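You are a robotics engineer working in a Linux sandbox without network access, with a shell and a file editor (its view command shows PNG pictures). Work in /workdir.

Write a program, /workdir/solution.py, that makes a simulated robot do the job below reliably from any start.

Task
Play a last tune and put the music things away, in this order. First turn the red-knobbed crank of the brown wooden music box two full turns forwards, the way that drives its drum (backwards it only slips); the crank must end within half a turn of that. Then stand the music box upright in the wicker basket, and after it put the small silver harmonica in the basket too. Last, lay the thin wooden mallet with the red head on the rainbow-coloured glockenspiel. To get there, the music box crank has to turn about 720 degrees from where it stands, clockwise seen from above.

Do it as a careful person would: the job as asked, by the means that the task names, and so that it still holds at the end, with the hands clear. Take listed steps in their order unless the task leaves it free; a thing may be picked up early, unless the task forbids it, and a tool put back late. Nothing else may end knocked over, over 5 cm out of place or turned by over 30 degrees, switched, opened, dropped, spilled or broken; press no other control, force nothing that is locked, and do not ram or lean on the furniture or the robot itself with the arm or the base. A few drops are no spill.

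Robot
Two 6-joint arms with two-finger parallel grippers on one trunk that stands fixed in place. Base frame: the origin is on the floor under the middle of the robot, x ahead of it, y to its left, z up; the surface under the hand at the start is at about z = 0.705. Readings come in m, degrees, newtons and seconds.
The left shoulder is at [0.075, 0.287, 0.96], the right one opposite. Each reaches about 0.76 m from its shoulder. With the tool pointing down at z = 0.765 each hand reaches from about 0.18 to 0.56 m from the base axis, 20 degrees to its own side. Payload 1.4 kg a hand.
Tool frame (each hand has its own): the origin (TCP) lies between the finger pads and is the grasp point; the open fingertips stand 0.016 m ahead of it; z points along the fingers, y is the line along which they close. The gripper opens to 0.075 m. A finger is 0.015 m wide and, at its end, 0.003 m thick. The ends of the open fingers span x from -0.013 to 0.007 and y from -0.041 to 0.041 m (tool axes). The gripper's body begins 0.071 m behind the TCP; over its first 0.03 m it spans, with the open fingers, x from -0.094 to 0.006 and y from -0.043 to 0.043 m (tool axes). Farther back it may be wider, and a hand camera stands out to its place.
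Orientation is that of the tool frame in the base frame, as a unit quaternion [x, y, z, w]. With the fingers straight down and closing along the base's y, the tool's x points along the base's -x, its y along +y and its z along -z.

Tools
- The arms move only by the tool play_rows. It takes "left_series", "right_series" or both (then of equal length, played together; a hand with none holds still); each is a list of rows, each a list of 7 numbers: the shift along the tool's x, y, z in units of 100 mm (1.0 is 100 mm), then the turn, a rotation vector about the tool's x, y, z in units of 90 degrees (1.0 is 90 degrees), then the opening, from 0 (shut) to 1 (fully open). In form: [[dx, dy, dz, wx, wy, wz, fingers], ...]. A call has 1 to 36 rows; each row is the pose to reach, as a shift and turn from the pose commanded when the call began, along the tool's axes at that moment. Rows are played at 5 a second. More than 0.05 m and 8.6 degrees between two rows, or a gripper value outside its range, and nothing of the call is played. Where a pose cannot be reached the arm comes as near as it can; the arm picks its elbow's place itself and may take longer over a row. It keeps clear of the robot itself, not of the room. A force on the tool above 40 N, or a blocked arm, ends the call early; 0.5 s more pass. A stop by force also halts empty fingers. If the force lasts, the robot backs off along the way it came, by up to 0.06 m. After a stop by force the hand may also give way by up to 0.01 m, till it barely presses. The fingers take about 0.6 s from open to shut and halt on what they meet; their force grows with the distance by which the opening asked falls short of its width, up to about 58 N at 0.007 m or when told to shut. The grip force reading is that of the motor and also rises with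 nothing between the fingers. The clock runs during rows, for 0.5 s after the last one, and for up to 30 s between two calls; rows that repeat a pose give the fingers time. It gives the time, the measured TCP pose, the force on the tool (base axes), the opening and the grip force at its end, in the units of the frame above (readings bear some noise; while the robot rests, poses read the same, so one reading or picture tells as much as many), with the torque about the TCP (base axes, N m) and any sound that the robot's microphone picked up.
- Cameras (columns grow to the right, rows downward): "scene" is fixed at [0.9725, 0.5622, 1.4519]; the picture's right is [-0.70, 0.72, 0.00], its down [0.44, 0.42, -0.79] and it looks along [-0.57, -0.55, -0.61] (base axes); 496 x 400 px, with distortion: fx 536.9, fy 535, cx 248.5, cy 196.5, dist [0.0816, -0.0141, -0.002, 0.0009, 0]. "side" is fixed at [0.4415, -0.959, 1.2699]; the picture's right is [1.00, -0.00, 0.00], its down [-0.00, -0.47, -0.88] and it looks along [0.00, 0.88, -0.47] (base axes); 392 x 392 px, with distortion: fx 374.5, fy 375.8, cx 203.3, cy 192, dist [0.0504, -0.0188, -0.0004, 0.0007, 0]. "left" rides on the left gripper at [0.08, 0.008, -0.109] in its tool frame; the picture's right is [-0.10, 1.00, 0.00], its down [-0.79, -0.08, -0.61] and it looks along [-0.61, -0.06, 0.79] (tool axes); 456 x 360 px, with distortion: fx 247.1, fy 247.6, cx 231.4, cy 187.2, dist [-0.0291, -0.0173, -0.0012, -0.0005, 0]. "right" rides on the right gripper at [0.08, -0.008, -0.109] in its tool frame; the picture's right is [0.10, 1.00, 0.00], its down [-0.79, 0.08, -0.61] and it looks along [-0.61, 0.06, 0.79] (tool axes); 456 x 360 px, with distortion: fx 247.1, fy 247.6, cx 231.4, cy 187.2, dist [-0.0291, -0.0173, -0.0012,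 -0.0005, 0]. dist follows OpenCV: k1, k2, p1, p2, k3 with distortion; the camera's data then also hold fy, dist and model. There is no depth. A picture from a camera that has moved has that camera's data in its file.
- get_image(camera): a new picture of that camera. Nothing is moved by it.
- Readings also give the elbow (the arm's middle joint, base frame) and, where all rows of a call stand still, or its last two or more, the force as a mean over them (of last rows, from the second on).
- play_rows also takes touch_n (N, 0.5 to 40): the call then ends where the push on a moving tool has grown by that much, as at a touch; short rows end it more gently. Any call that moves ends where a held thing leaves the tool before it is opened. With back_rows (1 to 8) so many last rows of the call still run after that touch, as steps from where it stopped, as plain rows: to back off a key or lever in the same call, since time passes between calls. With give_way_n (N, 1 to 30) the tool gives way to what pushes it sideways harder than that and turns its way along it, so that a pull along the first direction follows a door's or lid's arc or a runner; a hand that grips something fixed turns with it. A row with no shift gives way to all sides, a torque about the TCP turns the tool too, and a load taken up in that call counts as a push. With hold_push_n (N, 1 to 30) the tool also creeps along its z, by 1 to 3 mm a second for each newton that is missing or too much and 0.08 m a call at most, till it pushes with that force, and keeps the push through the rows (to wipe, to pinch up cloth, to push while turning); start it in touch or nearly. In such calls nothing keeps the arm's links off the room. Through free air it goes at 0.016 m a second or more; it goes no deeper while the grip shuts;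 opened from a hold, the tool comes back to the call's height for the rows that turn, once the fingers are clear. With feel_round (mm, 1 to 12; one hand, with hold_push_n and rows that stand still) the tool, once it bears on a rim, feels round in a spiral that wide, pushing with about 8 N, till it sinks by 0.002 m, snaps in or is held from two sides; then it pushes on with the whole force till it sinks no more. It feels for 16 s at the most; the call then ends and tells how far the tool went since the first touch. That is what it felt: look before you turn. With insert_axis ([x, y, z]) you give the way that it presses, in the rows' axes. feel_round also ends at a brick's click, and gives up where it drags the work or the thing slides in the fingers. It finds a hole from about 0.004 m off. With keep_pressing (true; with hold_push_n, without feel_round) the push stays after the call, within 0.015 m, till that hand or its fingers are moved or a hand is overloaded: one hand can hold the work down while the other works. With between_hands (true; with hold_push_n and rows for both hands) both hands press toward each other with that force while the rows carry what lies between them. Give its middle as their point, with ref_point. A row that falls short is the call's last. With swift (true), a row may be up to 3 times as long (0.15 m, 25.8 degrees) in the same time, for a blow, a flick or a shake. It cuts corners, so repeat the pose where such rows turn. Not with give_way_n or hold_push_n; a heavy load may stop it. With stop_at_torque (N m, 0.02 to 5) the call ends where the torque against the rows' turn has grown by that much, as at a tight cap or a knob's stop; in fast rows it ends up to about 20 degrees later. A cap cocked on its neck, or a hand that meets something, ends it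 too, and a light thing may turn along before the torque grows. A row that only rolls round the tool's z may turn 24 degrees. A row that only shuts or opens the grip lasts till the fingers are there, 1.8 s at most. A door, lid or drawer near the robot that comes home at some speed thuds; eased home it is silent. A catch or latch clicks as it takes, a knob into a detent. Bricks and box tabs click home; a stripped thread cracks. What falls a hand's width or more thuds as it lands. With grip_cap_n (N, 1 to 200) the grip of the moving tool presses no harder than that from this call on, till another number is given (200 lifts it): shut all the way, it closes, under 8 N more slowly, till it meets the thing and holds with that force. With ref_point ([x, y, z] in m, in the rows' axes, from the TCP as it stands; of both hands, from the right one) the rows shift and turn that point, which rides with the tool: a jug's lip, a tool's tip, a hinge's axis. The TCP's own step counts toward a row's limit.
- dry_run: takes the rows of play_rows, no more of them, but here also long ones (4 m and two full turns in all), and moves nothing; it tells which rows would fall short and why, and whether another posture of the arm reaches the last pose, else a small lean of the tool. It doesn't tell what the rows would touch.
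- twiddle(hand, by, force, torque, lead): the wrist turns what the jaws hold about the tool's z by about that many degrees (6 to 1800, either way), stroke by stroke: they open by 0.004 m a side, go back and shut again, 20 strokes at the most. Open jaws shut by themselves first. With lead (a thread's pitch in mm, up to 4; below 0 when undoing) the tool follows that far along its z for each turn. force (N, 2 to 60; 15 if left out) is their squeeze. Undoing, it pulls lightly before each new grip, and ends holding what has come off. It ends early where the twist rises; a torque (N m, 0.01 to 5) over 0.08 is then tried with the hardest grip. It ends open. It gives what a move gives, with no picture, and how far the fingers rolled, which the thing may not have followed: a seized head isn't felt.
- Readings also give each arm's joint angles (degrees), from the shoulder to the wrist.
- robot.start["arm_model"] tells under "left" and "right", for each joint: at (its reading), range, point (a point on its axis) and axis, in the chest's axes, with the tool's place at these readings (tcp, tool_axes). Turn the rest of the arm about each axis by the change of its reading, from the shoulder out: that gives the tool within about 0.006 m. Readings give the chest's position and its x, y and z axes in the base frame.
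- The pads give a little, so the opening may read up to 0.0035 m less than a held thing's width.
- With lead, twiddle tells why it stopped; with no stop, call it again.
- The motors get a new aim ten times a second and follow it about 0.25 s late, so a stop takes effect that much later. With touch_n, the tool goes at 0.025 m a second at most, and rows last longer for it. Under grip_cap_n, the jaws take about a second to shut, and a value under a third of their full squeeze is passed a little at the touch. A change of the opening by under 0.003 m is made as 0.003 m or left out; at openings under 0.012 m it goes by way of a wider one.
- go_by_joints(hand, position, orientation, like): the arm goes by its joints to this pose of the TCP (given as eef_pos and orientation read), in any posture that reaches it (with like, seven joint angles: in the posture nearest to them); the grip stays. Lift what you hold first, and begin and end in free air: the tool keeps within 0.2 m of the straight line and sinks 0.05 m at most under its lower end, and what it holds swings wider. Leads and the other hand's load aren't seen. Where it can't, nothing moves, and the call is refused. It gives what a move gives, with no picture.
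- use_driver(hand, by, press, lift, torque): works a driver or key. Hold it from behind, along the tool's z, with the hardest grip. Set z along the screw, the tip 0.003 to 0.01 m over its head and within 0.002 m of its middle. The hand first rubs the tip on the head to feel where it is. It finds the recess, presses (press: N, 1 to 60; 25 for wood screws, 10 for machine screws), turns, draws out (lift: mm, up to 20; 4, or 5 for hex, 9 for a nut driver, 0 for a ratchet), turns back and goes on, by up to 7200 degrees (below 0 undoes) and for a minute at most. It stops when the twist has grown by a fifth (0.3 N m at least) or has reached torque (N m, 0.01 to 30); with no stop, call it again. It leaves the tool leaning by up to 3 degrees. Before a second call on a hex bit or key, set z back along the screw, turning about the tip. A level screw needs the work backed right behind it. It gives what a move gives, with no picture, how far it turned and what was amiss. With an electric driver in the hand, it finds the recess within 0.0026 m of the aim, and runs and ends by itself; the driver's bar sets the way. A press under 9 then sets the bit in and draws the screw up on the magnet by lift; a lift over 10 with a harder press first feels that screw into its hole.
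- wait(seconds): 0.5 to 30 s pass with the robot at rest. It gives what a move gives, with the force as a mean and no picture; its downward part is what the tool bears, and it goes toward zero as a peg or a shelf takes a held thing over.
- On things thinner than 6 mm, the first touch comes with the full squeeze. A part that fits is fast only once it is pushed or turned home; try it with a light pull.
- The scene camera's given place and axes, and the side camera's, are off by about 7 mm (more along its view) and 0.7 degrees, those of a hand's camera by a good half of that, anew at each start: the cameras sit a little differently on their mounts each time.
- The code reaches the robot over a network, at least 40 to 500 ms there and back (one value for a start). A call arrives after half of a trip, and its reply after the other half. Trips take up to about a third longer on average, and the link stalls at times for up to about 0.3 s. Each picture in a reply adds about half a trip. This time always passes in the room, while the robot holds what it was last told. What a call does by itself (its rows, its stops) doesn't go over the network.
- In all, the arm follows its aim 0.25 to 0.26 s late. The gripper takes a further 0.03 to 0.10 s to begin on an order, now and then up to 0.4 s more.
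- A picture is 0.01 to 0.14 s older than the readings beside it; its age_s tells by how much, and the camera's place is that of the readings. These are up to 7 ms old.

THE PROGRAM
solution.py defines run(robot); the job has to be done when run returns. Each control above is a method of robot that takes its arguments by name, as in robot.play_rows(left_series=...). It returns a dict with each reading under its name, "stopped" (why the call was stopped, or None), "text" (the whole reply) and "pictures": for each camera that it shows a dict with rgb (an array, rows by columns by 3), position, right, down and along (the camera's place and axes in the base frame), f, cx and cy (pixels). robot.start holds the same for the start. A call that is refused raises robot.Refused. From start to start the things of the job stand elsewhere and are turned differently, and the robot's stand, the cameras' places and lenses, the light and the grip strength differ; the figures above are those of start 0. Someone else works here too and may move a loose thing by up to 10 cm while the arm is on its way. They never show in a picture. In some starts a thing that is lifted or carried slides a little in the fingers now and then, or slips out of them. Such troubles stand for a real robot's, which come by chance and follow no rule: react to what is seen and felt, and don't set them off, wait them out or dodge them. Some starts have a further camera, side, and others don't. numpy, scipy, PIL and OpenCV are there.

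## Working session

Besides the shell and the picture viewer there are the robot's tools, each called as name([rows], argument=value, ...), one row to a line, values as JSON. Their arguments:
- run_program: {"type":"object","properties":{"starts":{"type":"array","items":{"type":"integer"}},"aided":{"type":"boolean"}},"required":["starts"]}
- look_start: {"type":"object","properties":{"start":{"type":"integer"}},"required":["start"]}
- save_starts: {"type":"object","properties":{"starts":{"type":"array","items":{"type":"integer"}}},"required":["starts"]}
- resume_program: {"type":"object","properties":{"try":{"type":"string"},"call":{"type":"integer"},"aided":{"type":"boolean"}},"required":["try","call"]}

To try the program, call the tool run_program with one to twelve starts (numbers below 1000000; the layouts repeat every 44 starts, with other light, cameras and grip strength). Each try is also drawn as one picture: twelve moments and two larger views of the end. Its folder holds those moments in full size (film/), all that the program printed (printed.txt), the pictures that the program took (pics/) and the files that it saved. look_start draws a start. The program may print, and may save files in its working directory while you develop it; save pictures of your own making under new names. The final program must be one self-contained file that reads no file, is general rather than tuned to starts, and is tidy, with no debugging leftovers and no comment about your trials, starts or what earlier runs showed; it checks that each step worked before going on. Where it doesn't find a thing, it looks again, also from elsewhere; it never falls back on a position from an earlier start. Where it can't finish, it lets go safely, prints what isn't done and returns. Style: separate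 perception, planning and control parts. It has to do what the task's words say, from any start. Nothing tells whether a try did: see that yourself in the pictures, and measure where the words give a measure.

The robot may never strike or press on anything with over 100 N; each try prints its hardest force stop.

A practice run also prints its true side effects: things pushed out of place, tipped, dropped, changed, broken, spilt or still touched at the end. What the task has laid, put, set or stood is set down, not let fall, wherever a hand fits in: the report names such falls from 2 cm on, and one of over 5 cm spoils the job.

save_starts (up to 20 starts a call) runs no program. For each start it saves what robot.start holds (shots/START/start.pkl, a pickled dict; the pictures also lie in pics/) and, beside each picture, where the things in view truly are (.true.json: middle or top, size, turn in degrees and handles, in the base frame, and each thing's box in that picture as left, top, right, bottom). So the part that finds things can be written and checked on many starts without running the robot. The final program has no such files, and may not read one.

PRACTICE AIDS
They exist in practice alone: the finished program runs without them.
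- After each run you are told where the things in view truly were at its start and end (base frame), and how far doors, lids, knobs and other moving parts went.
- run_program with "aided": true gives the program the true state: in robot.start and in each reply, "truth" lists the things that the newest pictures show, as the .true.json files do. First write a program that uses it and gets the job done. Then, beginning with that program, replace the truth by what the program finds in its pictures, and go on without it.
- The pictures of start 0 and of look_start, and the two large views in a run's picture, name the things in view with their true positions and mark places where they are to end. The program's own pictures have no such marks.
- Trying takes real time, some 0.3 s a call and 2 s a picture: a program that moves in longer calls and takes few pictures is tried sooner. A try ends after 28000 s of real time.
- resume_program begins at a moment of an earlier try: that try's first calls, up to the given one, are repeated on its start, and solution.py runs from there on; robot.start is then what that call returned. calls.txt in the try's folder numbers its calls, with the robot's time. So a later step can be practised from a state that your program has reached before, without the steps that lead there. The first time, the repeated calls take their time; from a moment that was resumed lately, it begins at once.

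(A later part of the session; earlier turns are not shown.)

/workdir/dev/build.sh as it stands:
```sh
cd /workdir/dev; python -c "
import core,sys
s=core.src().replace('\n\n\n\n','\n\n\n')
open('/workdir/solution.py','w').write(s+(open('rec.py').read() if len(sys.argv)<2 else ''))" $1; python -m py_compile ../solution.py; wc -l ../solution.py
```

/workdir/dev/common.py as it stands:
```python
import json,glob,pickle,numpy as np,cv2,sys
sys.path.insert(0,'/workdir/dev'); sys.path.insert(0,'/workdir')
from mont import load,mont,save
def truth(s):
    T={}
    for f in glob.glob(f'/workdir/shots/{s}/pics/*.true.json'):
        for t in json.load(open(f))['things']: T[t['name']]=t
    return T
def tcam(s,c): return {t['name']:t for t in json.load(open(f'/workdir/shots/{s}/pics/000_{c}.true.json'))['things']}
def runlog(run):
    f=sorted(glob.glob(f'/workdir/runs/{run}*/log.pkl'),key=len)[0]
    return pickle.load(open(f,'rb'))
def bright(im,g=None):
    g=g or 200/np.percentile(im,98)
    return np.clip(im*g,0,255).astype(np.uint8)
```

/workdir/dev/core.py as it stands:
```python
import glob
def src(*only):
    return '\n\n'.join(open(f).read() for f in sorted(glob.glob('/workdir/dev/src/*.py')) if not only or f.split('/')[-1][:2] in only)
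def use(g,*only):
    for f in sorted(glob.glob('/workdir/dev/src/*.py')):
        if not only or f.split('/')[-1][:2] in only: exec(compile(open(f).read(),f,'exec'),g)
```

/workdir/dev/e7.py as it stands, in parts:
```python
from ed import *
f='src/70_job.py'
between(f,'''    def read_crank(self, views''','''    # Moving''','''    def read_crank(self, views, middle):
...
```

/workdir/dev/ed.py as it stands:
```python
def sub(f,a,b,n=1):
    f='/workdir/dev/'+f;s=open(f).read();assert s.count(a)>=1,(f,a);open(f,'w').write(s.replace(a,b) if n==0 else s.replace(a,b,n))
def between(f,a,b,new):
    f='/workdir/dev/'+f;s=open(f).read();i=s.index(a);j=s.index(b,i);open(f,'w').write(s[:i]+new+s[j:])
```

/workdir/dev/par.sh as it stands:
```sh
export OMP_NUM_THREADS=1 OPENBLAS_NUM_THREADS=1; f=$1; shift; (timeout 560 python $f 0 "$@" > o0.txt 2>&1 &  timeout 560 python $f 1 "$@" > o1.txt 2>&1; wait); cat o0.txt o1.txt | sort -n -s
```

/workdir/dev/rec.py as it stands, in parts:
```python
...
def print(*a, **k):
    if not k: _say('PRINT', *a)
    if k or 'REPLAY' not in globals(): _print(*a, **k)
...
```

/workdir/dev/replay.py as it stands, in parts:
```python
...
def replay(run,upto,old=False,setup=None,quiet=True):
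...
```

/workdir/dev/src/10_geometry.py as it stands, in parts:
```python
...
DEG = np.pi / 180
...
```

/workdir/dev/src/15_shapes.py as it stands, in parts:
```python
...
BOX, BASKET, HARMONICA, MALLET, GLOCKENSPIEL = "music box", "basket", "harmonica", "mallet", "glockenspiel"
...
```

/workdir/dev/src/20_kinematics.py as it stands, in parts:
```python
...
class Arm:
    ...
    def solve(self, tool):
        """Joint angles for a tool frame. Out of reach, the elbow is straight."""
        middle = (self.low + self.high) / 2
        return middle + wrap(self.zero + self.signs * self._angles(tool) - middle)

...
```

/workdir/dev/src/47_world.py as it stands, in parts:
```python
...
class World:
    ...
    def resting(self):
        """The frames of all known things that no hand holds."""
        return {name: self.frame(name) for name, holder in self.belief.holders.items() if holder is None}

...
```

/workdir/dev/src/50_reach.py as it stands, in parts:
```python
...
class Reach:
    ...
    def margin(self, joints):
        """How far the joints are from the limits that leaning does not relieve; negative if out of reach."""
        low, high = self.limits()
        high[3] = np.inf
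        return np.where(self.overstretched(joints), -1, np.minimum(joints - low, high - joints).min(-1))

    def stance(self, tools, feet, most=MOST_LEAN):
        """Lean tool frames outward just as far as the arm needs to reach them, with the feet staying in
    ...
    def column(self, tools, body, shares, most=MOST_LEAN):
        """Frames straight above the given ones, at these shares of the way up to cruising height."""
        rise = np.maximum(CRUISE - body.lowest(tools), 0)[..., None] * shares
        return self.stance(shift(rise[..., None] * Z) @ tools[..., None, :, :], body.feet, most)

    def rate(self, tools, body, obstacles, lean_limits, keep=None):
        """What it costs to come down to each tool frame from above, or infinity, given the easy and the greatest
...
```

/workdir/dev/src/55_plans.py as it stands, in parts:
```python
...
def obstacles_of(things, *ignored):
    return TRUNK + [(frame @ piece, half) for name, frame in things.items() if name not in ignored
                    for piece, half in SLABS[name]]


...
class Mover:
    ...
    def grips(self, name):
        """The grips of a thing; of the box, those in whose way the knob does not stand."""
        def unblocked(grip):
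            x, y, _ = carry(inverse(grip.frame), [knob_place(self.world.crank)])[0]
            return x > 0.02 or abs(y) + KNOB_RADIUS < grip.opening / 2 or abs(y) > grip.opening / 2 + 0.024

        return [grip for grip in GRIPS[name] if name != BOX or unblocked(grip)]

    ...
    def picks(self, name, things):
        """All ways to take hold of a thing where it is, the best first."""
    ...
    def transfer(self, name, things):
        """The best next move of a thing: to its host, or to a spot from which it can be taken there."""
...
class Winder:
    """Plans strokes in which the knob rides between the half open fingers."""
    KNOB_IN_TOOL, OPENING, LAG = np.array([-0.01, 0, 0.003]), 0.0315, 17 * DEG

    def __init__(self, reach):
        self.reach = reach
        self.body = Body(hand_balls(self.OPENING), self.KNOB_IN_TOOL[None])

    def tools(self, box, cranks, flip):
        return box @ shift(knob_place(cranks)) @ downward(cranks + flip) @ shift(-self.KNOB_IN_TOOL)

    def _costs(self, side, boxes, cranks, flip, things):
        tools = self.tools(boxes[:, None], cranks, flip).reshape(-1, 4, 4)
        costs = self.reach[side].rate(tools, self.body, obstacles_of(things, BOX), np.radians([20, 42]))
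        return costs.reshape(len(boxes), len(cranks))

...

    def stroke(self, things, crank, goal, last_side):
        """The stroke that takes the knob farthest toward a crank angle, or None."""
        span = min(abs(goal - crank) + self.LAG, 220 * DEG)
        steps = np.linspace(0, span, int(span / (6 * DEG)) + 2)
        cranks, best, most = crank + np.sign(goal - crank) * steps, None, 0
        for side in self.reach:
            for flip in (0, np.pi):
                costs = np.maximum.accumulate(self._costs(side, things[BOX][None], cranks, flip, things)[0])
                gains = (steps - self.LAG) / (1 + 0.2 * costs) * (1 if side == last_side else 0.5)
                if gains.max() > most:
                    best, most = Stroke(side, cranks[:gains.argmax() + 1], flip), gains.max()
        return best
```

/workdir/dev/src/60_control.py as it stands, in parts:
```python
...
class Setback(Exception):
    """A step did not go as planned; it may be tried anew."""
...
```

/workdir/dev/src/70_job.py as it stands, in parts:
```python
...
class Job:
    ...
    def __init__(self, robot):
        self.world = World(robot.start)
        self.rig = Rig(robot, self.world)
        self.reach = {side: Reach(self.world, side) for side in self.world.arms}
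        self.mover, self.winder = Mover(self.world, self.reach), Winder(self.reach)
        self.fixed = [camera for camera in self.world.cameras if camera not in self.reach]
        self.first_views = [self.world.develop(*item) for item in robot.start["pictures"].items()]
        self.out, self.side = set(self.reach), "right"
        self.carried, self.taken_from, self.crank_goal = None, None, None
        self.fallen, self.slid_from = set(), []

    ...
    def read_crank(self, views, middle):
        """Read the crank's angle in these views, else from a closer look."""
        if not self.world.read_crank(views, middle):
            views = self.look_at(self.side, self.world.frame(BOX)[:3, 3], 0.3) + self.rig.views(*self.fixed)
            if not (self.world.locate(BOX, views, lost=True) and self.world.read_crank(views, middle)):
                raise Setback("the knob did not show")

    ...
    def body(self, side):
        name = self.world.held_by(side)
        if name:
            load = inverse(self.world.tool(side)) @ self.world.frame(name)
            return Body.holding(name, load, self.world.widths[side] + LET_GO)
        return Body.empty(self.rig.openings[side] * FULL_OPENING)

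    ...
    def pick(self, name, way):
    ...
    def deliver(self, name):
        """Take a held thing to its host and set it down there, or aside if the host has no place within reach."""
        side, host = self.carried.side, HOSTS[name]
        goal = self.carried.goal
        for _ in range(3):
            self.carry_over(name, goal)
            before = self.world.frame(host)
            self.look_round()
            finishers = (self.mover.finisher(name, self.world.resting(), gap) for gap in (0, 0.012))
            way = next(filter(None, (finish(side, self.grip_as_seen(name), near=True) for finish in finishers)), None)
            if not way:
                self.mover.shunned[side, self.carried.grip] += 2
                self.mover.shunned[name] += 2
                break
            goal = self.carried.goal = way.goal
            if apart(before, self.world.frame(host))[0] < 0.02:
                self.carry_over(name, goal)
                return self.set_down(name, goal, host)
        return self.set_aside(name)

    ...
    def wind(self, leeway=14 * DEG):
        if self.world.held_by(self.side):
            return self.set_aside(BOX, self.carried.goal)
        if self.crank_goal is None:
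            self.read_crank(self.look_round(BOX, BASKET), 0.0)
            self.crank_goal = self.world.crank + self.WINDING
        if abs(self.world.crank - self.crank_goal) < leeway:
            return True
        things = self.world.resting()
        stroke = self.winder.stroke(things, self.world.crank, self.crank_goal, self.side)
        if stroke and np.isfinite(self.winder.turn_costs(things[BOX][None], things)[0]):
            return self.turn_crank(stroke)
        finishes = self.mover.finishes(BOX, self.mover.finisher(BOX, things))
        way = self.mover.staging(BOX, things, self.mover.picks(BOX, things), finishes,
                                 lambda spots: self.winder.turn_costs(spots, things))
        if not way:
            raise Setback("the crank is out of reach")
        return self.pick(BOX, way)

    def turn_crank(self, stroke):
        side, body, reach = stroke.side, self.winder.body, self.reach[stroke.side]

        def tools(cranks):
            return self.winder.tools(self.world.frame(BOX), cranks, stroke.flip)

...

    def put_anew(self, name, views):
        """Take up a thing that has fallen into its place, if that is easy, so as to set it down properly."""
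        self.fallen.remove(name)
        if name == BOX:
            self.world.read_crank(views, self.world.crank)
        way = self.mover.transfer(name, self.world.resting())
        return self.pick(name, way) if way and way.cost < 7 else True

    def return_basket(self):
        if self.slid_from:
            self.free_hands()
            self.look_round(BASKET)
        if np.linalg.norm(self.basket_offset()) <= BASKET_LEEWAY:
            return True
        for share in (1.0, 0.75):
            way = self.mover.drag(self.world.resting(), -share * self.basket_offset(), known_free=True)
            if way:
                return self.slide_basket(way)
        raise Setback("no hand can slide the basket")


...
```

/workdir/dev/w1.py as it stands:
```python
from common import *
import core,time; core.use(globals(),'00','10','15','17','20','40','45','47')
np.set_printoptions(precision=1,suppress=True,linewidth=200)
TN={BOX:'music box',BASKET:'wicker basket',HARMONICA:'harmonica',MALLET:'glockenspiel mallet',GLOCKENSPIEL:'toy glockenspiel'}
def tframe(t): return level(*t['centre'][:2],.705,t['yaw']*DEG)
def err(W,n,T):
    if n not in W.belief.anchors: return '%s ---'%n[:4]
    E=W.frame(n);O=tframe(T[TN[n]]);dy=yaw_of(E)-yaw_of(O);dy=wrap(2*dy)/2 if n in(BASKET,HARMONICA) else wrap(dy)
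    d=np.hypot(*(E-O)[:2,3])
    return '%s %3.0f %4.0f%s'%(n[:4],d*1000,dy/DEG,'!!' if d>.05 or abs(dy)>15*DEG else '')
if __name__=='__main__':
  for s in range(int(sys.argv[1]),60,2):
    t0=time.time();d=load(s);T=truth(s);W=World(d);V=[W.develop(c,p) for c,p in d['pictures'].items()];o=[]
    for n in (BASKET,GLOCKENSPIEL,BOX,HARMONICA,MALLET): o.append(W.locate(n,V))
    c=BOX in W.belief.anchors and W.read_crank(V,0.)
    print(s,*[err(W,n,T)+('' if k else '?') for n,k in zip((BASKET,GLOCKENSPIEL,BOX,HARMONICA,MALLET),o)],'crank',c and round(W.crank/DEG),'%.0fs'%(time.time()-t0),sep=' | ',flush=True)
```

```bash
cd /workdir; d=runs/025_start1123; cut -c1-170 $d/trace.txt | grep -v "locate \(baske\|harmo\|malle\|glock\)" | head -95; cat dev/replay.py; cat dev/p1.py | head -30
```

```text
  0 locate music ok (0.631 -0.059 0.705 90) sc! 0.66/1.0 ri 0.83/0.2 le 0.66/0.9 si 0.87/1.0 +24  
  4 locate music ok (0.632 -0.062 0.705 90) sc 0.64/1.0 si 0.88/1.0 le 0.64/0.9 ri 0.90/0.2  
  4 read_crank True 3 true None 
  4 stroke right 3..-181 flip 0 
  5 follow l to (0.200 0.560 1.000 -120) lean 0 el 85 off [-1, -2, -4] F [-2, -3, -2] w 0.0751 
  6 follow r to (0.619 -0.012 0.884 -83) lean 35 el 37 off [-1, 2, -3] F [1, 1, 2] w 0.0314 
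  7 locate music ok (0.633 -0.063 0.705 90) ri 0.81/0.4  
  7 read_crank True -1 true None 
  8 follow r to (0.621 -0.012 0.883 -86) lean 36 el 40 off [-4, 1, -3] F [-1, 0, 0] w 0.0314 
  9 follow r to (0.621 -0.012 0.816 -87) lean 32 el 38 off [-1, 0, 3] F [-1, 0, 2] w 0.0314 
 10 locate music ok (0.633 -0.063 0.705 90) ri 0.65/0.5 +2  
 11 follow r to (0.623 -0.057 0.819 98) lean 20 el 37 off [0, -3, -5] F [-4, -1, -1] w 0.0314 
 12 follow r to (0.622 -0.060 0.893 98) lean 24 el 35 off [-3, 0, -15] F [15, 4, 0] w 0.0314 
 13 locate music ok (0.633 -0.064 0.705 90) ri 0.75/0.9  
 13 read_crank True -170 true None 
 13 stroke right -170..-354 flip 3 
 14 follow r to (0.628 -0.078 0.885 -78) lean 28 el 36 off [1, -2, 2] F [-8, -4, -1] w 0.0314 
 15 locate music ok (0.632 -0.064 0.705 90) ri 0.80/1.0  
 15 read_crank True -167 true None 
 16 follow r to (0.629 -0.077 0.886 -75) lean 28 el 37 off [-1, -1, -1] F [-4, -2, 0] w 0.0314 
 17 follow r to (0.629 -0.077 0.818 -76) lean 24 el 36 off [-1, 0, -1] F [-14, -6, 0] w 0.0314 
 18 locate music ok (0.633 -0.064 0.705 90) ri 0.72/0.8  
 19 follow r to (0.610 0.004 0.820 106) lean 25 el 38 off [-3, -2, -6] F [-7, -3, -1] w 0.0314 
 20 follow r to (0.606 0.002 0.894 106) lean 28 el 38 off [0, 0, -3] F [6, 3, 0] w 0.0314 
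 21 locate music ok (0.634 -0.065 0.705 90) ri 0.83/0.4  
 21 read_crank True -332 true None 
 21 stroke right -332..-540 flip 0 
 22 follow r to (0.611 -0.018 0.886 -61) lean 28 el 39 off [-2, -1, 5] F [-4, -1, -1] w 0.0314 
 23 locate music ok (0.633 -0.065 0.705 91) ri 0.89/0.8  
 23 read_crank True -332 true None 
 24 follow r to (0.610 -0.019 0.886 -61) lean 27 el 36 off [-2, 1, -3] F [-12, -8, -2] w 0.0314 
 25 follow r to (0.610 -0.018 0.819 -61) lean 24 el 38 off [0, 0, 1] F [-1, 0, 2] w 0.0314 
 26 locate music ok (0.634 -0.066 0.705 90) ri 0.88/0.7  
 28 follow r to (0.625 -0.060 0.820 100) lean 21 el 36 off [-2, -2, -3] F [-6, -2, 0] w 0.0314 
 29 follow r to (0.622 -0.062 0.893 100) lean 24 el 36 off [-2, -1, -15] F [-1, 1, -2] w 0.0314 
 30 locate music ok (0.634 -0.066 0.706 90) ri 0.82/0.9  
 30 read_crank True -532 true None 
 30 stroke right -532..-716 flip 3 
 31 follow r to (0.629 -0.080 0.885 -79) lean 28 el 37 off [0, 1, 0] F [-4, -2, 0] w 0.0314 
 32 locate music ok (0.633 -0.065 0.706 91) ri 0.79/1.0  
 32 read_crank True -529 true None 
 33 follow r to (0.629 -0.079 0.885 -77) lean 28 el 38 off [-1, -1, -3] F [-2, 0, 0] w 0.0314 
 34 follow r to (0.629 -0.079 0.818 -78) lean 24 el 37 off [0, 0, 1] F [1, 0, 2] w 0.0314 
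 35 locate music ok (0.634 -0.065 0.706 91) ri 0.73/0.8  
 36 follow r to (0.613 0.003 0.821 104) lean 25 el 39 off [-2, 0, -3] F [-8, -3, -1] w 0.0314 
 37 follow r to (0.610 0.003 0.894 105) lean 28 el 39 off [1, -1, 1] F [0, 0, -1] w 0.0314 
 38 locate music ok (0.634 -0.066 0.706 90) ri 0.81/0.5  
 38 read_crank True -702 true None 
 38 stroke right -702..-734 flip 0 
 39 follow r to (0.615 -0.017 0.885 -70) lean 31 el 36 off [1, 0, 0] F [-5, -3, -1] w 0.0314 
 40 locate music ok (0.633 -0.066 0.706 91) ri 0.89/0.7  
 40 read_crank True -702 true None 
 41 follow r to (0.615 -0.017 0.885 -70) lean 31 el 38 off [-1, -1, -4] F [-4, -2, 0] w 0.0314 
 42 follow r to (0.615 -0.017 0.819 -70) lean 27 el 38 off [-2, -1, -2] F [-7, -5, 1] w 0.0314 
 43 locate music ok (0.634 -0.066 0.706 91) ri 0.88/0.6  
 44 follow r to (0.625 -0.016 0.817 -90) lean 33 el 38 off [0, 2, 0] F [-3, -2, 0] w 0.0314 
 45 follow r to (0.624 -0.015 0.895 -89) lean 37 el 39 off [-1, 1, -7] F [1, -1, -2] w 0.0314 
 46 locate music ok (0.634 -0.065 0.706 91) ri 0.76/0.4  
 46 read_crank True -730 true None 
 49 locate music ok (0.634 -0.065 0.705 91) sc 0.64/0.8 si 0.84/1.0 ri 0.77/0.4  
 49 read_crank True -729 true None 
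 49 basket_aid None [11s]
 49 transfer music box right g[3] cost 7.6 (0.401 -0.070 0.705 81) 
 50 follow r to (0.621 -0.040 0.890 -72) lean 56 el 36 off [-2, -2, -4] F [-14, -2, -1] w 0.0525 
 51 locate music UNSEEN (0.634 -0.064 0.705 91) ri 0.00/0.0  
 53 locate music ok (0.634 -0.064 0.705 90) ri 0.00/0.0 sc 0.67/0.9 si 0.79/0.9  
 54 follow r to (0.622 -0.040 0.818 -76) lean 55 el 39 off [-3, 1, 0] F [-2, -1, 1] w 0.0525 
 55 locate music ok (0.634 -0.064 0.705 90) ri 0.59/0.4 +2  
 56 follow r to (0.622 -0.039 0.783 -77) lean 54 el 38 off [-3, 1, -1] F [-8, -2, 2] w 0.0525 
 57 locate music UNSEEN (0.635 -0.064 0.705 90) ri 0.49/0.4  
 59 locate music ok (0.635 -0.064 0.705 90) ri 0.50/0.4 sc 0.56/0.4 si 0.00/0.0 +3  
 60 follow r to (0.623 -0.040 0.783 -76) lean 54 el 39 off [-2, 0, -4] F [-2, 0, -1] w 0.0525 
 61 follow r to (0.623 -0.040 0.783 -76) lean 54 el 38 off [3, 1, 5] F [-2, 0, -2] w 0.0525 
 62 fingers right ask 0.0000 got 0.0303 
 63 PRINT Trying again: the right arm was stopped in row 7 (right hand): the held thing left the tool; the commanded pose is now the measured one.
 63 PRINT Trying again: the music box left the fingers.
 64 fingers right ask 0.0160 got 0.0159 
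 67 locate music ok (0.645 -0.032 0.705 97) sc 0.67/1.0 si 0.84/1.0 ri 0.00/0.0  
 67 read_crank True -800 true None 
 67 PRINT Trying again: the crank is out of reach.
 70 locate music ok (0.646 -0.033 0.705 97) sc 0.66/1.0 si 0.84/1.0 ri 0.00/0.0  
 70 read_crank True -801 true None 
 70 PRINT Trying again: the crank is out of reach.
 73 locate music ok (0.646 -0.033 0.705 97) sc 0.67/1.0 si 0.84/1.0 ri 0.00/0.0  
 73 read_crank True -801 true None 
 73 PRINT Trying again: the crank is out of reach.
 76 locate music ok (0.646 -0.033 0.705 97) sc 0.65/1.0 si 0.83/1.0 ri 0.00/0.0  
 76 read_crank True -801 true None 
 76 PRINT Trying again: the crank is out of reach.
 79 locate music ok (0.646 -0.033 0.705 97) sc 0.66/1.0 si 0.83/1.0 ri 0.00/0.0  
 79 read_crank True -801 true None 
 79 PRINT Trying again: the crank is out of reach.
 82 locate music ok (0.646 -0.033 0.705 97) sc 0.66/1.0 si 0.84/1.0 ri 0.00/0.0  
 82 read_crank True -801 true None 
 82 PRINT Trying again: the crank is out of reach.
# replay a logged run through the run's own code (old=True) or the current code; python replay.py RUN upto
import sys,pickle,core,numpy as np
from common import *
class Done(BaseException): pass
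class Rb:
    class Refused(Exception): pass
    def __init__(s,run,upto):
        s.start,s.all=pickle.load(open(f'/workdir/runs/{run}/log.pkl','rb'));s.i=0;s.upto=upto;s.n=0
    def play_rows(s,**a):
        while s.i<len(s.all) and s.all[s.i][0]!='play_rows': s.i+=1
        if s.i>=min(s.upto,len(s.all)): raise Done
        s.i+=1;s.n=s.i;return s.all[s.i-1][2]
    def get_image(s,camera):
        j=s.i;c=[]
        while j<len(s.all) and s.all[j][0]!='play_rows':
            if s.all[j][1]['camera']==camera: c.append(j)
            j+=1
        if not c: raise KeyError(camera)
        j=next((j for j in c if j>=s.n),c[-1]);s.n=j+1
        if j>=s.upto: raise Done
        return s.all[j][2]
def replay(run,upto,old=False,setup=None,quiet=True):
    g={'REPLAY':1,'__name__':'__main__'}
    src=open(f'/workdir/runs/{run}/solution.py').read().split('# ---- development only')[0] if old else core.src()
    exec(src+open('/workdir/dev/rec.py').read(),g)
    rb=Rb(run,upto);R=g['_R']=g['_Rec'](rb)
    g['_say']=(lambda *a:None) if quiet else (lambda *a:print('%3d'%rb.n,*a))
    v0=g['Rig'].views
    def views(s,*cs):
        o=[]
        for c in cs:
            try: o+=v0(s,c)
            except KeyError: pass
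        return o
    g['Rig'].views=views
    J=g['Job'](R)
    if setup: setup(g,J,rb)
    try: J.do()
    except Done: pass
    return g,J
def overlay(g,W,v,names,belief=None,k=1.5):
    import cv2
    B=belief or W.belief;im=cv2.resize(np.clip(v.rgb*(150/max(v.rgb.mean()*1.6,1)),0,255).astype(np.uint8),None,fx=k,fy=k,interpolation=cv2.INTER_CUBIC);eye=g['inverse'](B.camera(v))
    for n in names:
        if n in B.anchors:
            for _,c in g['SHAPES'][n].parts:
                if (g['carry'](eye@B.thing(n),c)[:,2]>.01).all(): cv2.polylines(im,[((v.hull(eye@B.thing(n),c)[1]+.5)*k-.5).round().astype(np.int32)],True,(0,255,0),1)
    return im
def snap(g,W):
    B=W.belief;return dict(B={k:v for k,v in vars(B).items() if k not in('arms','shapes')},W={k:v for k,v in vars(W).items() if k in('table_colours','widths','crank','footprints','seen_bare')})
def restore(g,run,d):
    import copy
    W=g['World'](Rb(run,0).start);d=copy.deepcopy(d);vars(W.belief).update(d['B']);vars(W).update(d['W']);return W
if __name__=='__main__':
    # save the world as it was before each picture-based locate of the run: snaps/RUN.pkl  {call: (state, name, [call numbers of views])}
    import copy,os
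    for run in sys.argv[1:]:
        S=[]
        def setup(g,J,rb):
            W=J.world;lo=W.locate;de=W.develop
            def d(c,p): v=de(c,p);v.call=rb.n;return v
            def l(n,vs,**k):
                S.append(dict(call=rb.n,name=n,views=[(v.camera,getattr(v,'call',0)) for v in vs],state=copy.deepcopy(snap(g,W)),truth=copy.deepcopy(g['_R'].truth)));S[-1]['state']['W']['seen_bare']=W.seen_bare.astype(np.float16);return lo(n,vs,**k)
            W.locate=l;W.develop=d
        replay(run,10**6,True,setup);os.makedirs('snaps',exist_ok=True);pickle.dump(S,open(f'snaps/{run}.pkl','wb'));print(run,len(S),S[-1]['call'])
from w1 import *
core.use(globals(),'50','55')
def ideal(s):
    d=load(s);T=truth(s);W=World(d);W.crank=0.
    for c,p in d['pictures'].items(): W.develop(c,p)
    W.belief=Belief(W.arms,W.cameras);W.feel(d)
    for n,k in TN.items(): W.belief.anchor(n,tframe(T[k]),lying(.001,1));W.footprints.append(carry(W.frame(n),slab_points(SLABS[n]))[:,:2])
    return W
def gi(n,g): return [i for i,k in enumerate(GRIPS[n]) if k is g][0]
def simulate(W,s):
    t0=time.time();R={h:Reach(W,h) for h in W.arms};P=Mover(W,R);th=W.resting();o=['%d wind %.1f'%(s,Winder(R).turn_costs(th[BOX][None],th)[0])];far=np.zeros(3)
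    for n in(BOX,HARMONICA,MALLET):
        t=''
        if n!=MALLET:
            w=P.basket_aid([BOX,HARMONICA][n!=BOX:],th,far)
            if w: off=(w.goal-th[BASKET])[:3,3];far+=off;th=with_basket_moved(th,off);t+=' DRAG %s %.0f,%.0f:%.1f'%(w.side[0],*off[:2]*100,w.cost)
        elif np.linalg.norm(far)>BASKET_LEEWAY:
            w=P.drag(th,-far);t+=' BACK %s'%(w and round(w.cost,1));th=with_basket_moved(th,-far)
        for k in range(3):
            w=P.transfer(n,th)
            if w is None: t+=' NONE';break
            t+=' %s%d%s:%.1f'%(w.side[0],gi(n,w.grip),'' if np.allclose(w.approach,w.grip.frame) else '*',w.cost);th[n]=w.goal
            if w.goal[2,3]>.706: break
        o.append(n[:4]+t)
    print(*o,'%.0fs'%(time.time()-t0),sep=' | ',flush=True)
if __name__=='__main__':
  for s in ([int(a) for a in sys.argv[2:]] or range(44))[int(sys.argv[1])::2]:
    W=ideal(s);W.seen_bare[:]=1;simulate(W,s)
```

```bash
cd /workdir/dev; cat > d3.py <<'E'
from replay import *
g,J=replay('025_start1123',68);W=J.world;th=W.resting();BOX=g['BOX'];DEG=g['DEG']
print(W.crank/DEG,J.crank_goal/DEG,g['_f'](th[BOX]))
st=J.winder.stroke(th,W.crank,J.crank_goal,'right');print(st and (st.side,st.cranks[[0,-1]]/DEG,st.flip))
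for side in('left','right'):
  for fl in(0,np.pi): print(side,fl,np.round(J.winder._costs(side,th[BOX][None],np.arange(-840,-600,20)*DEG,fl,th)[0],1))
for c in range(-840,-600,20):
    W.crank=c*DEG;print(c,[(w.side[0],g['GRIPS'][BOX].index(w.grip),round(w.cost,1)) for w in J.mover.picks(BOX,th)],len(J.mover.grips(BOX)))
E
timeout 560 python d3.py
```

```text
-800.4948730784951 -716.6412019363844 (0.646 -0.033 0.705 97)
None
left 0 [inf inf inf 4.5 3.7 2.7 inf inf inf inf inf inf]
left 3.141592653589793 [inf inf inf 2.9 2.5 3.1 2.9 2.9 3.2 2.8 2.8 2.5]
right 0 [4.7 inf inf inf inf 4.9 3.5 3.2 2.2 inf inf inf]
right 3.141592653589793 [inf inf inf inf inf inf 3.  2.7 3.  2.6 2.6 2.3]
-840 [] 0
-820 [] 0
-800 [] 0
-780 [] 0
-760 [] 1
-740 [('r', 3, np.float64(5.5)), ('r', 2, np.float64(6.2)), ('r', 1, np.float64(7.2))] 5
-720 [('r', 3, np.float64(5.5)), ('r', 2, np.float64(5.7)), ('r', 1, np.float64(6.4))] 5
-700 [('r', 3, np.float64(5.8)), ('r', 2, np.float64(6.1)), ('r', 1, np.float64(6.5))] 5
-680 [] 1
-660 [] 0
-640 [] 0
-620 [] 0
```

```bash
cd /workdir/dev; cat >> d3.py <<'E'
cr=np.arange(-840,-700,20)*DEG
for side in('left','right'):
  for fl in(0,np.pi):
    T=J.winder.tools(th[BOX],cr,fl);R=J.reach[side];f,l=R.stance(T,J.winder.body.feet);print(side,fl,np.round(l/DEG),np.round(R.margin(R.arm.solve(f))/DEG), np.round(R.column(T,J.winder.body,np.ones(1))[1][:,0]/DEG))
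E
sed -i 's/^for c in range(-840.*/for c in []:/' d3.py; timeout 560 python d3.py | tail -4; cat src/17_bodies.py; cat src/60_control.py
```

```text
left 0 [47. 46. 43. 38. 34. 28. 22.] [33. 35. 35. 34. 35. 15. -6.] [50. 49. 46. 42. 37. 31. 26.]
left 3.141592653589793 [32. 32. 31. 31. 31. 31. 31.] [-53. -33. -13.   7.  27.  34.  34.] [35. 35. 35. 35. 35. 35. 35.]
right 0 [40. 44. 46. 46. 44. 41. 37.] [34. 36. 36. 36. 35. 37. 36.] [44. 47. 49. 49. 47. 44. 39.]
right 3.141592653589793 [30. 30. 30. 30. 30. 30. 30.] [ -9. -29. -49. -54. -34. -14.   6.] [33. 33. 33. 33. 33. 33. 33.]
# ======================================================================================
# The room that the things and the robot take up
# ======================================================================================

def slab(xs, ys, zs):
    """A cuboid as (frame, half sizes)."""
    low, high = np.array([xs, ys, zs]).T
    return shift((low + high) / 2), (high - low) / 2


def basket_walls():
    walls = []
    for quarter in range(4):
        depth, length = np.roll(BASKET_INSIDE, quarter)
        spin = turn(Z, quarter * np.pi / 2)
        wall = spin @ shift([depth + 0.0145, 0, 0.064]) @ turn(Y, 5 * DEG)
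        corner = spin @ level(depth + 0.008, length + 0.008, 0.065, np.pi / 4)
        walls += [(wall, np.array([0.008, length + 0.029, 0.066])), (corner, np.array([0.008, 0.02, 0.065]))]
    return walls


SLABS = {
    BOX: [slab(0.07 * BOTH, 0.045 * BOTH, (0, 0.05)), slab(0.04 * BOTH, 0.028 * BOTH, (0.05, 0.078)),
          slab((0.025, 0.069), (-0.004, 0.026), (0.078, 0.125))],
    BASKET: basket_walls(),
    HARMONICA: [slab(0.051 * BOTH, 0.014 * BOTH, (0, 0.021))],
    MALLET: [slab((-0.1, 0.076), 0.004 * BOTH, (0, 0.015)), slab((0.076, 0.1), 0.012 * BOTH, (0, 0.024))],
    GLOCKENSPIEL: [slab(0.11 * BOTH, 0.0625 * BOTH, (0, 0.026))],
}
TRUNK = [slab((-0.1, 0.18), 0.42 * BOTH, (0.8, 0.857)),
         *(slab((0, 0.11), y + 0.045 * BOTH, (0.857, 1.05)) for y in (-0.3, 0, 0.3))]
MOTOR_BALL = np.array([[0, 0, 0, 0.035]])


def slab_points(slabs, spacing=np.inf):
    """The corners of cuboids, with further points along their level edges."""
    points = []
    for frame, half in slabs:
        xs, ys = (np.linspace(-h, h, 2 + int(2 * h / spacing)) for h in half[:2])
        zs = half[2] * BOTH
        edges = np.vstack([block(xs, ys[[0, -1]], zs), block(xs[[0, -1]], ys, zs)])
        points.append(carry(frame, np.unique(edges, axis=0)))
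    return np.vstack(points)


def as_balls(points):
    return np.c_[points, np.zeros(len(points))]


def finger_tips(width):
    return block((-0.0065, 0.0056), (width / 2 + 0.003) * BOTH, [0.0165])


def hand_balls(width):
    """Balls (x, y, z, radius) that mark the surface of the fingers, the palm, the wrist and the camera."""
    balls = []
    for up in np.linspace(0, 1, 6):
        xs = np.linspace(-0.007 - 0.08 * up, 0.006, 2 + int(3 * up))
        ys = (width / 2 + 0.003 + 0.021 * up ** 1.4) * BOTH
        balls += [(*point, 0) for point in block(xs, ys, [0.0165 - 0.071 * up])]
    balls += [(*point, 0) for point in block(np.linspace(-0.094, 0.006, 5), 0.043 * BOTH, (-0.071, -0.101))]
    balls += [(-0.044, 0, z, 0.045) for z in (-0.125, -0.166, -0.205, -0.24)]
    return np.array(balls + [(0.03, 0, -0.115, 0.014), (0.08, 0, -0.109, 0.022)])
# ======================================================================================
# Control: moves and pictures
# ======================================================================================

class Setback(Exception):
    """A step did not go as planned; it may be tried anew."""


class Obstructed(Setback):
    """Something held the arm up, or hid a thing from its camera."""


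class Unfinished(Exception):
    """The job cannot be taken further."""


class Rig:
    """Moves the arms and takes pictures, and passes all that they tell on to the world.

    The soft joints trail their commands. So each command leads by as much as friction holds the joint
    back, and by as much as the joint gives under the music box (per metre of lever)."""
    FRICTION = np.radians([0.15, 0.7, 0.35, 0.2, 0.2, 0.22])
    GIVE = np.radians([0, 3.3, 3.3, 12, 13, 0])
    ROW_UNITS = np.repeat([10, 2 / np.pi], 3)
    MOST_ROWS = 36

    def __init__(self, robot, world):
        self.robot, self.world = robot, world
        self.aims = {side: self._as_read(side) for side in world.arms}
        self.leads = {side: np.zeros(6) for side in world.arms}
        self.openings = dict.fromkeys(world.arms, 1.0)

    def _as_read(self, side, offset=0):
        return self.world.arms[side].pose(self.world.belief.joints[side] + offset)

    def _support(self, side, joints):
        """What the commands need on top for the joints to bear their load."""
        if self.world.held_by(side) != BOX:
            return np.zeros_like(joints)
        middle = carry(inverse(self.world.tool(side)) @ self.world.frame(BOX), [0.035 * Z])
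        nudged = heights(self.world.arms[side].pose(joints[..., None, :] + 1e-4 * np.eye(7, 6, -1)), middle)[..., 0]
        return self.GIVE * (nudged[..., 1:] - nudged[..., :1]) / 1e-4

    def _play(self, side, tools, **options):
        """Command a row of tool frames. Returns whether all were within reach."""
        twists = to_twist(inverse(self.aims[side]) @ tools)
        rows = [[*(twist * self.ROW_UNITS).tolist(), self.openings[side]] for twist in twists]
        try:
            readings = self.robot.play_rows(**{f"{side}_series": rows}, **options)
        except self.robot.Refused as refusal:
            self.aims[side] = self._as_read(side)
            raise Setback(f"a move was refused: {refusal}") from None
        self.world.feel(readings)
        if readings["stopped"]:
            self.aims[side], self.leads[side] = self._as_read(side), np.zeros(6)
            raise Obstructed(f"the {side} arm was {readings['stopped']}")
        reached = "out of reach" not in readings["text"] and apart(tools[-1], self._as_read(side))[0] < 0.12
        offset = self.leads[side] + self._support(side, self.world.belief.joints[side])
        self.aims[side] = tools[-1] if reached else self._as_read(side, offset)
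        return reached

    def follow(self, side, path, stride=0.04, unload=False, extra=0):
        """Go through a row of true joint angles, in steps of about this length. When unloading, the weight of a
        held thing is by and by left to what it stands on."""
        arm, belief = self.world.arms[side], self.world.belief
        path = np.vstack([belief.joints[side], (path - belief.error(side)).clip(arm.low + DEG, arm.high - DEG)])
        path = resample(path, np.abs(np.diff(path, axis=0)).max(1) / 0.005)
        leads = [self.leads[side]]
        for step in np.diff(path, axis=0):
            leads.append(np.clip(leads[-1] + 3 * step, -self.FRICTION, self.FRICTION))
        self.leads[side] = leads[-1]
        progress = np.linspace(0, 1, len(path))[:, None]
        commands = path + leads + (1 - unload * progress) * self._support(side, path) + progress * extra
        commands = np.vstack([arm.solve(self.aims[side]), commands[1:].clip(arm.low + DEG / 2, arm.high - DEG / 2)])
        distance, angle = apart(arm.pose(commands[:-1]), arm.pose(commands[1:]))
        commands = resample(commands, np.maximum(distance / stride, angle / min(8 * DEG, 5 * stride)))
        tools = arm.pose(np.vstack([commands[1:], commands[-1]]))
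        for first in range(0, len(tools), self.MOST_ROWS):
            if not self._play(side, tools[first:first + self.MOST_ROWS]):
                if apart(arm.pose(path[-1]), self._as_read(side))[0] > 0.01:
                    raise Obstructed(f"the {side} arm fell short")
                break

    def lag(self, side, joints):
        """How far the tool is from the place that these joint angles give it."""
        return apart(self.world.arms[side].pose(joints), self.world.tool(side))[0]

    def settle(self, side, joints, tries=2, leeway=0.003):
        """Take out the lag by leading the commands further and further."""
        extra = 0
        for _ in range(tries):
            if self.lag(side, joints) < leeway:
                break
            self.follow(side, [joints], 0.01, extra=extra)
            extra = np.clip(extra + joints - self.world.joints(side), -10 * DEG, 10 * DEG)

    def aim_fingers(self, side, width):
        """Have the fingers go to a width during the next move."""
        self.openings[side] = min(width / FULL_OPENING, 1.0)

    def fingers(self, side, width, force=200):
        self.aim_fingers(side, width)
        self._play(side, np.array([self.aims[side]] * 3), grip_cap_n=force)
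        return self.world.widths[side]

    def views(self, *cameras):
        return [self.world.develop(camera, self.robot.get_image(camera=camera)["pictures"][camera])
                for camera in cameras]


def resample(path, lengths):
    """Points along a path, evenly spaced and at most 1 apart, given the length of each of its pieces."""
    marks = np.r_[0, np.cumsum(lengths + 1e-9)]
    places = np.linspace(0, marks[-1], int(marks[-1]) + 2)
    return np.stack([np.interp(places, marks, column) for column in path.T], 1)
```

View /workdir/runs/025_start1123/film.png

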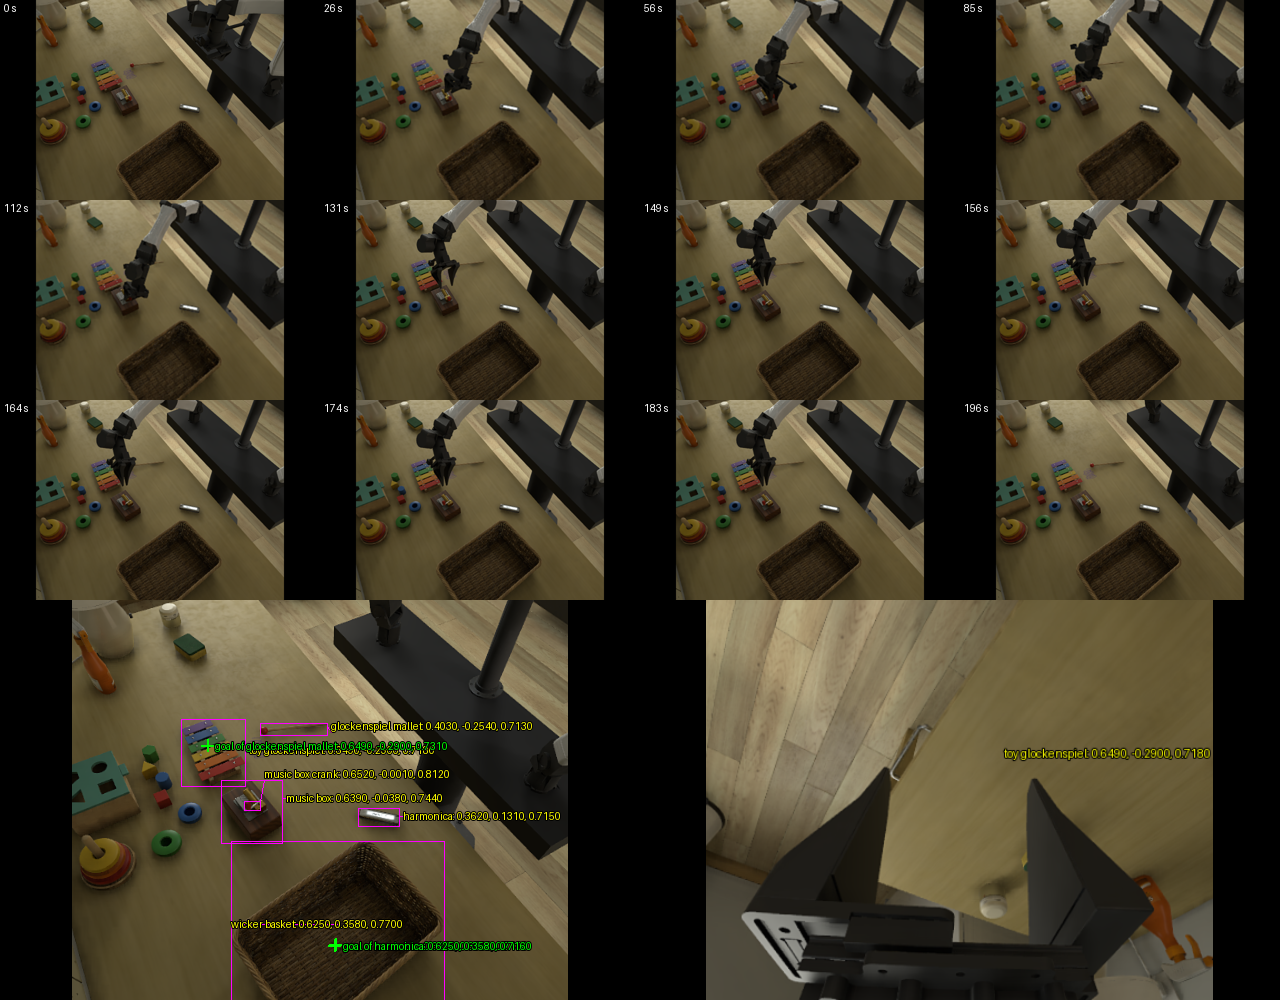

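```bash
cd /workdir/dev; rm -rf src_bak8; cp -r src src_bak8; cat > e.py <<'E'
from ed import *
f='src/55_plans.py'
sub(f,"""    KNOB_IN_TOOL, OPENING, LAG = np.array([-0.01, 0, 0.003]), 0.0315, 17 * DEG
""","""    KNOB_IN_TOOL, OPENING, LAG = np.array([-0.01, 0, 0.003]), 0.0315, 17 * DEG
    LEAN, STRAINED_LEAN = np.radians([20, 42]), np.radians([20, 55])
""")
sub(f,"""    def _costs(self, side, boxes, cranks, flip, things):
        tools = self.tools(boxes[:, None], cranks, flip).reshape(-1, 4, 4)
        costs = self.reach[side].rate(tools, self.body, obstacles_of(things, BOX), np.radians([20, 42]))
""","""    def _costs(self, side, boxes, cranks, flip, things, lean=LEAN):
        tools = self.tools(boxes[:, None], cranks, flip).reshape(-1, 4, 4)
        costs = self.reach[side].rate(tools, self.body, obstacles_of(things, BOX), lean)
""")
sub(f,"    def stroke(self, things, crank, goal, last_side):","    def stroke(self, things, crank, goal, last_side, lean=LEAN):")
sub(f,"cranks, flip, things)[0])","cranks, flip, things, lean)[0])")
f='src/70_job.py'
sub(f,"""        if not way:
            raise Setback("the crank is out of reach")
        return self.pick(BOX, way)
""","""        if way:
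            return self.pick(BOX, way)
        stroke = self.winder.stroke(things, self.world.crank, self.crank_goal, self.side, Winder.STRAINED_LEAN)
        if not stroke:
            raise Setback("the crank is out of reach")
        return self.turn_crank(stroke)
""")
sub(f,"self.fallen, self.slid_from = set(), []","self.fallen, self.retakes, self.slid_from = set(), collections.Counter(), []")
between(f,"    def put_anew(self","    def return_basket","""    def put_anew(self, name, views):
        \"\"\"Take up a thing that has fallen into its place, if a hand gets at it, so as to set it down properly.\"\"\"
        self.retakes[name] += 1
        if name == BOX:
            self.world.read_crank(views, self.world.crank)
        way = self.mover.transfer(name, self.world.resting()) if self.retakes[name] <= 3 else None
        if way:
            return self.pick(name, way)
        print(f"The {name} fell into its place and could not be taken up again.")
        return True

""")
E
python e.py; sed -n '/def put_anew/,/def return_basket/p' src/70_job.py; cat ed.py; cat slips.py; for d in ../runs/0{15,16,17,18,19,20,21,22,23,24,25}_*; do n=$(grep -c "left the fingers" $d/printed.txt); [ $n -gt 0 ] && echo $d $(grep "left the fingers" $d/printed.txt | sed 's/Trying again: the //; s/ left the fingers.//' | tr '\n' ';'); done
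```

```text
    def put_anew(self, name, views):
        """Take up a thing that has fallen into its place, if a hand gets at it, so as to set it down properly."""
        self.retakes[name] += 1
        if name == BOX:
            self.world.read_crank(views, self.world.crank)
        way = self.mover.transfer(name, self.world.resting()) if self.retakes[name] <= 3 else None
        if way:
            return self.pick(name, way)
        print(f"The {name} fell into its place and could not be taken up again.")
        return True

    def return_basket(self):
def sub(f,a,b,n=1):
    f='/workdir/dev/'+f;s=open(f).read();assert s.count(a)>=1,(f,a);open(f,'w').write(s.replace(a,b) if n==0 else s.replace(a,b,n))
def between(f,a,b,new):
    f='/workdir/dev/'+f;s=open(f).read();i=s.index(a);j=s.index(b,i);open(f,'w').write(s[:i]+new+s[j:])
import pickle,glob,numpy as np
for f in sorted(glob.glob('/workdir/runs/0[12]*/log.pkl')):
    try: s,L=pickle.load(open(f,'rb'))
    except Exception: continue
    o=[]
    for i,(k,a,r) in enumerate(L):
        if k=='play_rows' and isinstance(r,dict) and r['stopped'] and 'left the tool' in r['stopped']:
            h=[x for x in a if x.endswith('series')][0][:-7]
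            g=[j for j in range(i) if L[j][0]=='play_rows' and 'grip_cap_n' in L[j][1]][-1];G=L[g][2]
            d=np.array(r[h+'_eef_pos'])-G[h+'_eef_pos'];o.append('w%.0f up%.0f xy%.0f t%.1f'%(G[h+'_gripper_width']*1000,d[2]*100,np.hypot(*d[:2])*100,r['time']-G['time']))
    if o: print(f.split('/')[3],' | '.join(o))
../runs/015_start33 music box;
../runs/015_start34 harmonica;
../runs/015_start36 harmonica;
../runs/015_start38 harmonica;
../runs/018_start128 harmonica;harmonica;
../runs/018_start131 music box;
../runs/019_start127 harmonica;
../runs/019_start172 music box;music box;
../runs/019_start67 harmonica;harmonica;
../runs/020_start191 music box;music box;
../runs/020_start88 music box;
../runs/020_start90 harmonica;
../runs/021_start1022 music box;music box;
../runs/021_start1023 music box;music box;
../runs/022_start1017 harmonica;
../runs/022_start1025 music box;
../runs/023_start1044 music box;
../runs/024_start1048 harmonica;
../runs/025_start1108 music box;
../runs/025_start1123 music box;
```

```bash
cd /workdir/dev; timeout 560 python slips.py; bash build.sh; bash par.sh fake.py 23 12 24 1
```

```text
010_start11 w27 up16 xy0 t2.8
012_start0 w27 up16 xy0 t2.7
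012_start10 w30 up15 xy1 t2.9
013_start8 w30 up10 xy1 t2.5
014_start14 w30 up20 xy8 t5.9
015_start33 w30 up9 xy1 t2.6
015_start34 w27 up10 xy0 t2.3
015_start36 w27 up9 xy0 t2.4
015_start38 w27 up4 xy33 t18.1
018_start128 w28 up7 xy0 t2.1 | w28 up3 xy30 t16.2
018_start131 w30 up13 xy17 t9.7
019_start127 w28 up17 xy26 t11.9
019_start172 w30 up11 xy1 t2.4 | w30 up11 xy1 t2.7
019_start67 w27 up10 xy0 t2.2 | w27 up10 xy0 t2.3
020_start191 w30 up9 xy0 t2.2 | w30 up16 xy0 t3.2
020_start88 w30 up8 xy1 t2.2
020_start90 w28 up15 xy0 t2.8
021_start1022 w30 up10 xy1 t2.2 | w30 up10 xy1 t2.2
021_start1023 w30 up11 xy1 t2.8 | w30 up9 xy1 t2.3
022_start1017 w27 up13 xy0 t1.9
022_start1025 w30 up12 xy1 t2.8
023_start1044 w30 up9 xy1 t2.1
024_start1048 w28 up17 xy0 t2.7
025_start1108 w30 up11 xy1 t2.4
025_start1123 w30 up12 xy1 t2.4
2113 ../solution.py
1 musi r3:35.5 l-173 l-347 l-532 l-708 bask l53:0.7 musi l3:6.9 harm l2:3.4 bask l53:0.7 mall r0:0.5 calls 115 rows 1256 15s
12 r-155 r-323 r-514 r-687 r-720 musi l4:5.1 bask l42:0.1 harm l18:2.2 bask l42:0.1 mall r4:0.1 calls 108 rows 1118 25s
23 r-167 r-341 r-526 r-697 r-720 musi r3:6.9 musi l0:2.7 harm l20:1.9 mall r0:0.4 calls 98 rows 1072 8s
24 r-167 r-341 r-532 r-702 r-720 bask l1:0.0 musi r2:8.3 musi l3:4.8 harm l3:2.9 bask l1:0.1 mall r1:0.3 calls 125 rows 1352 19s
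```

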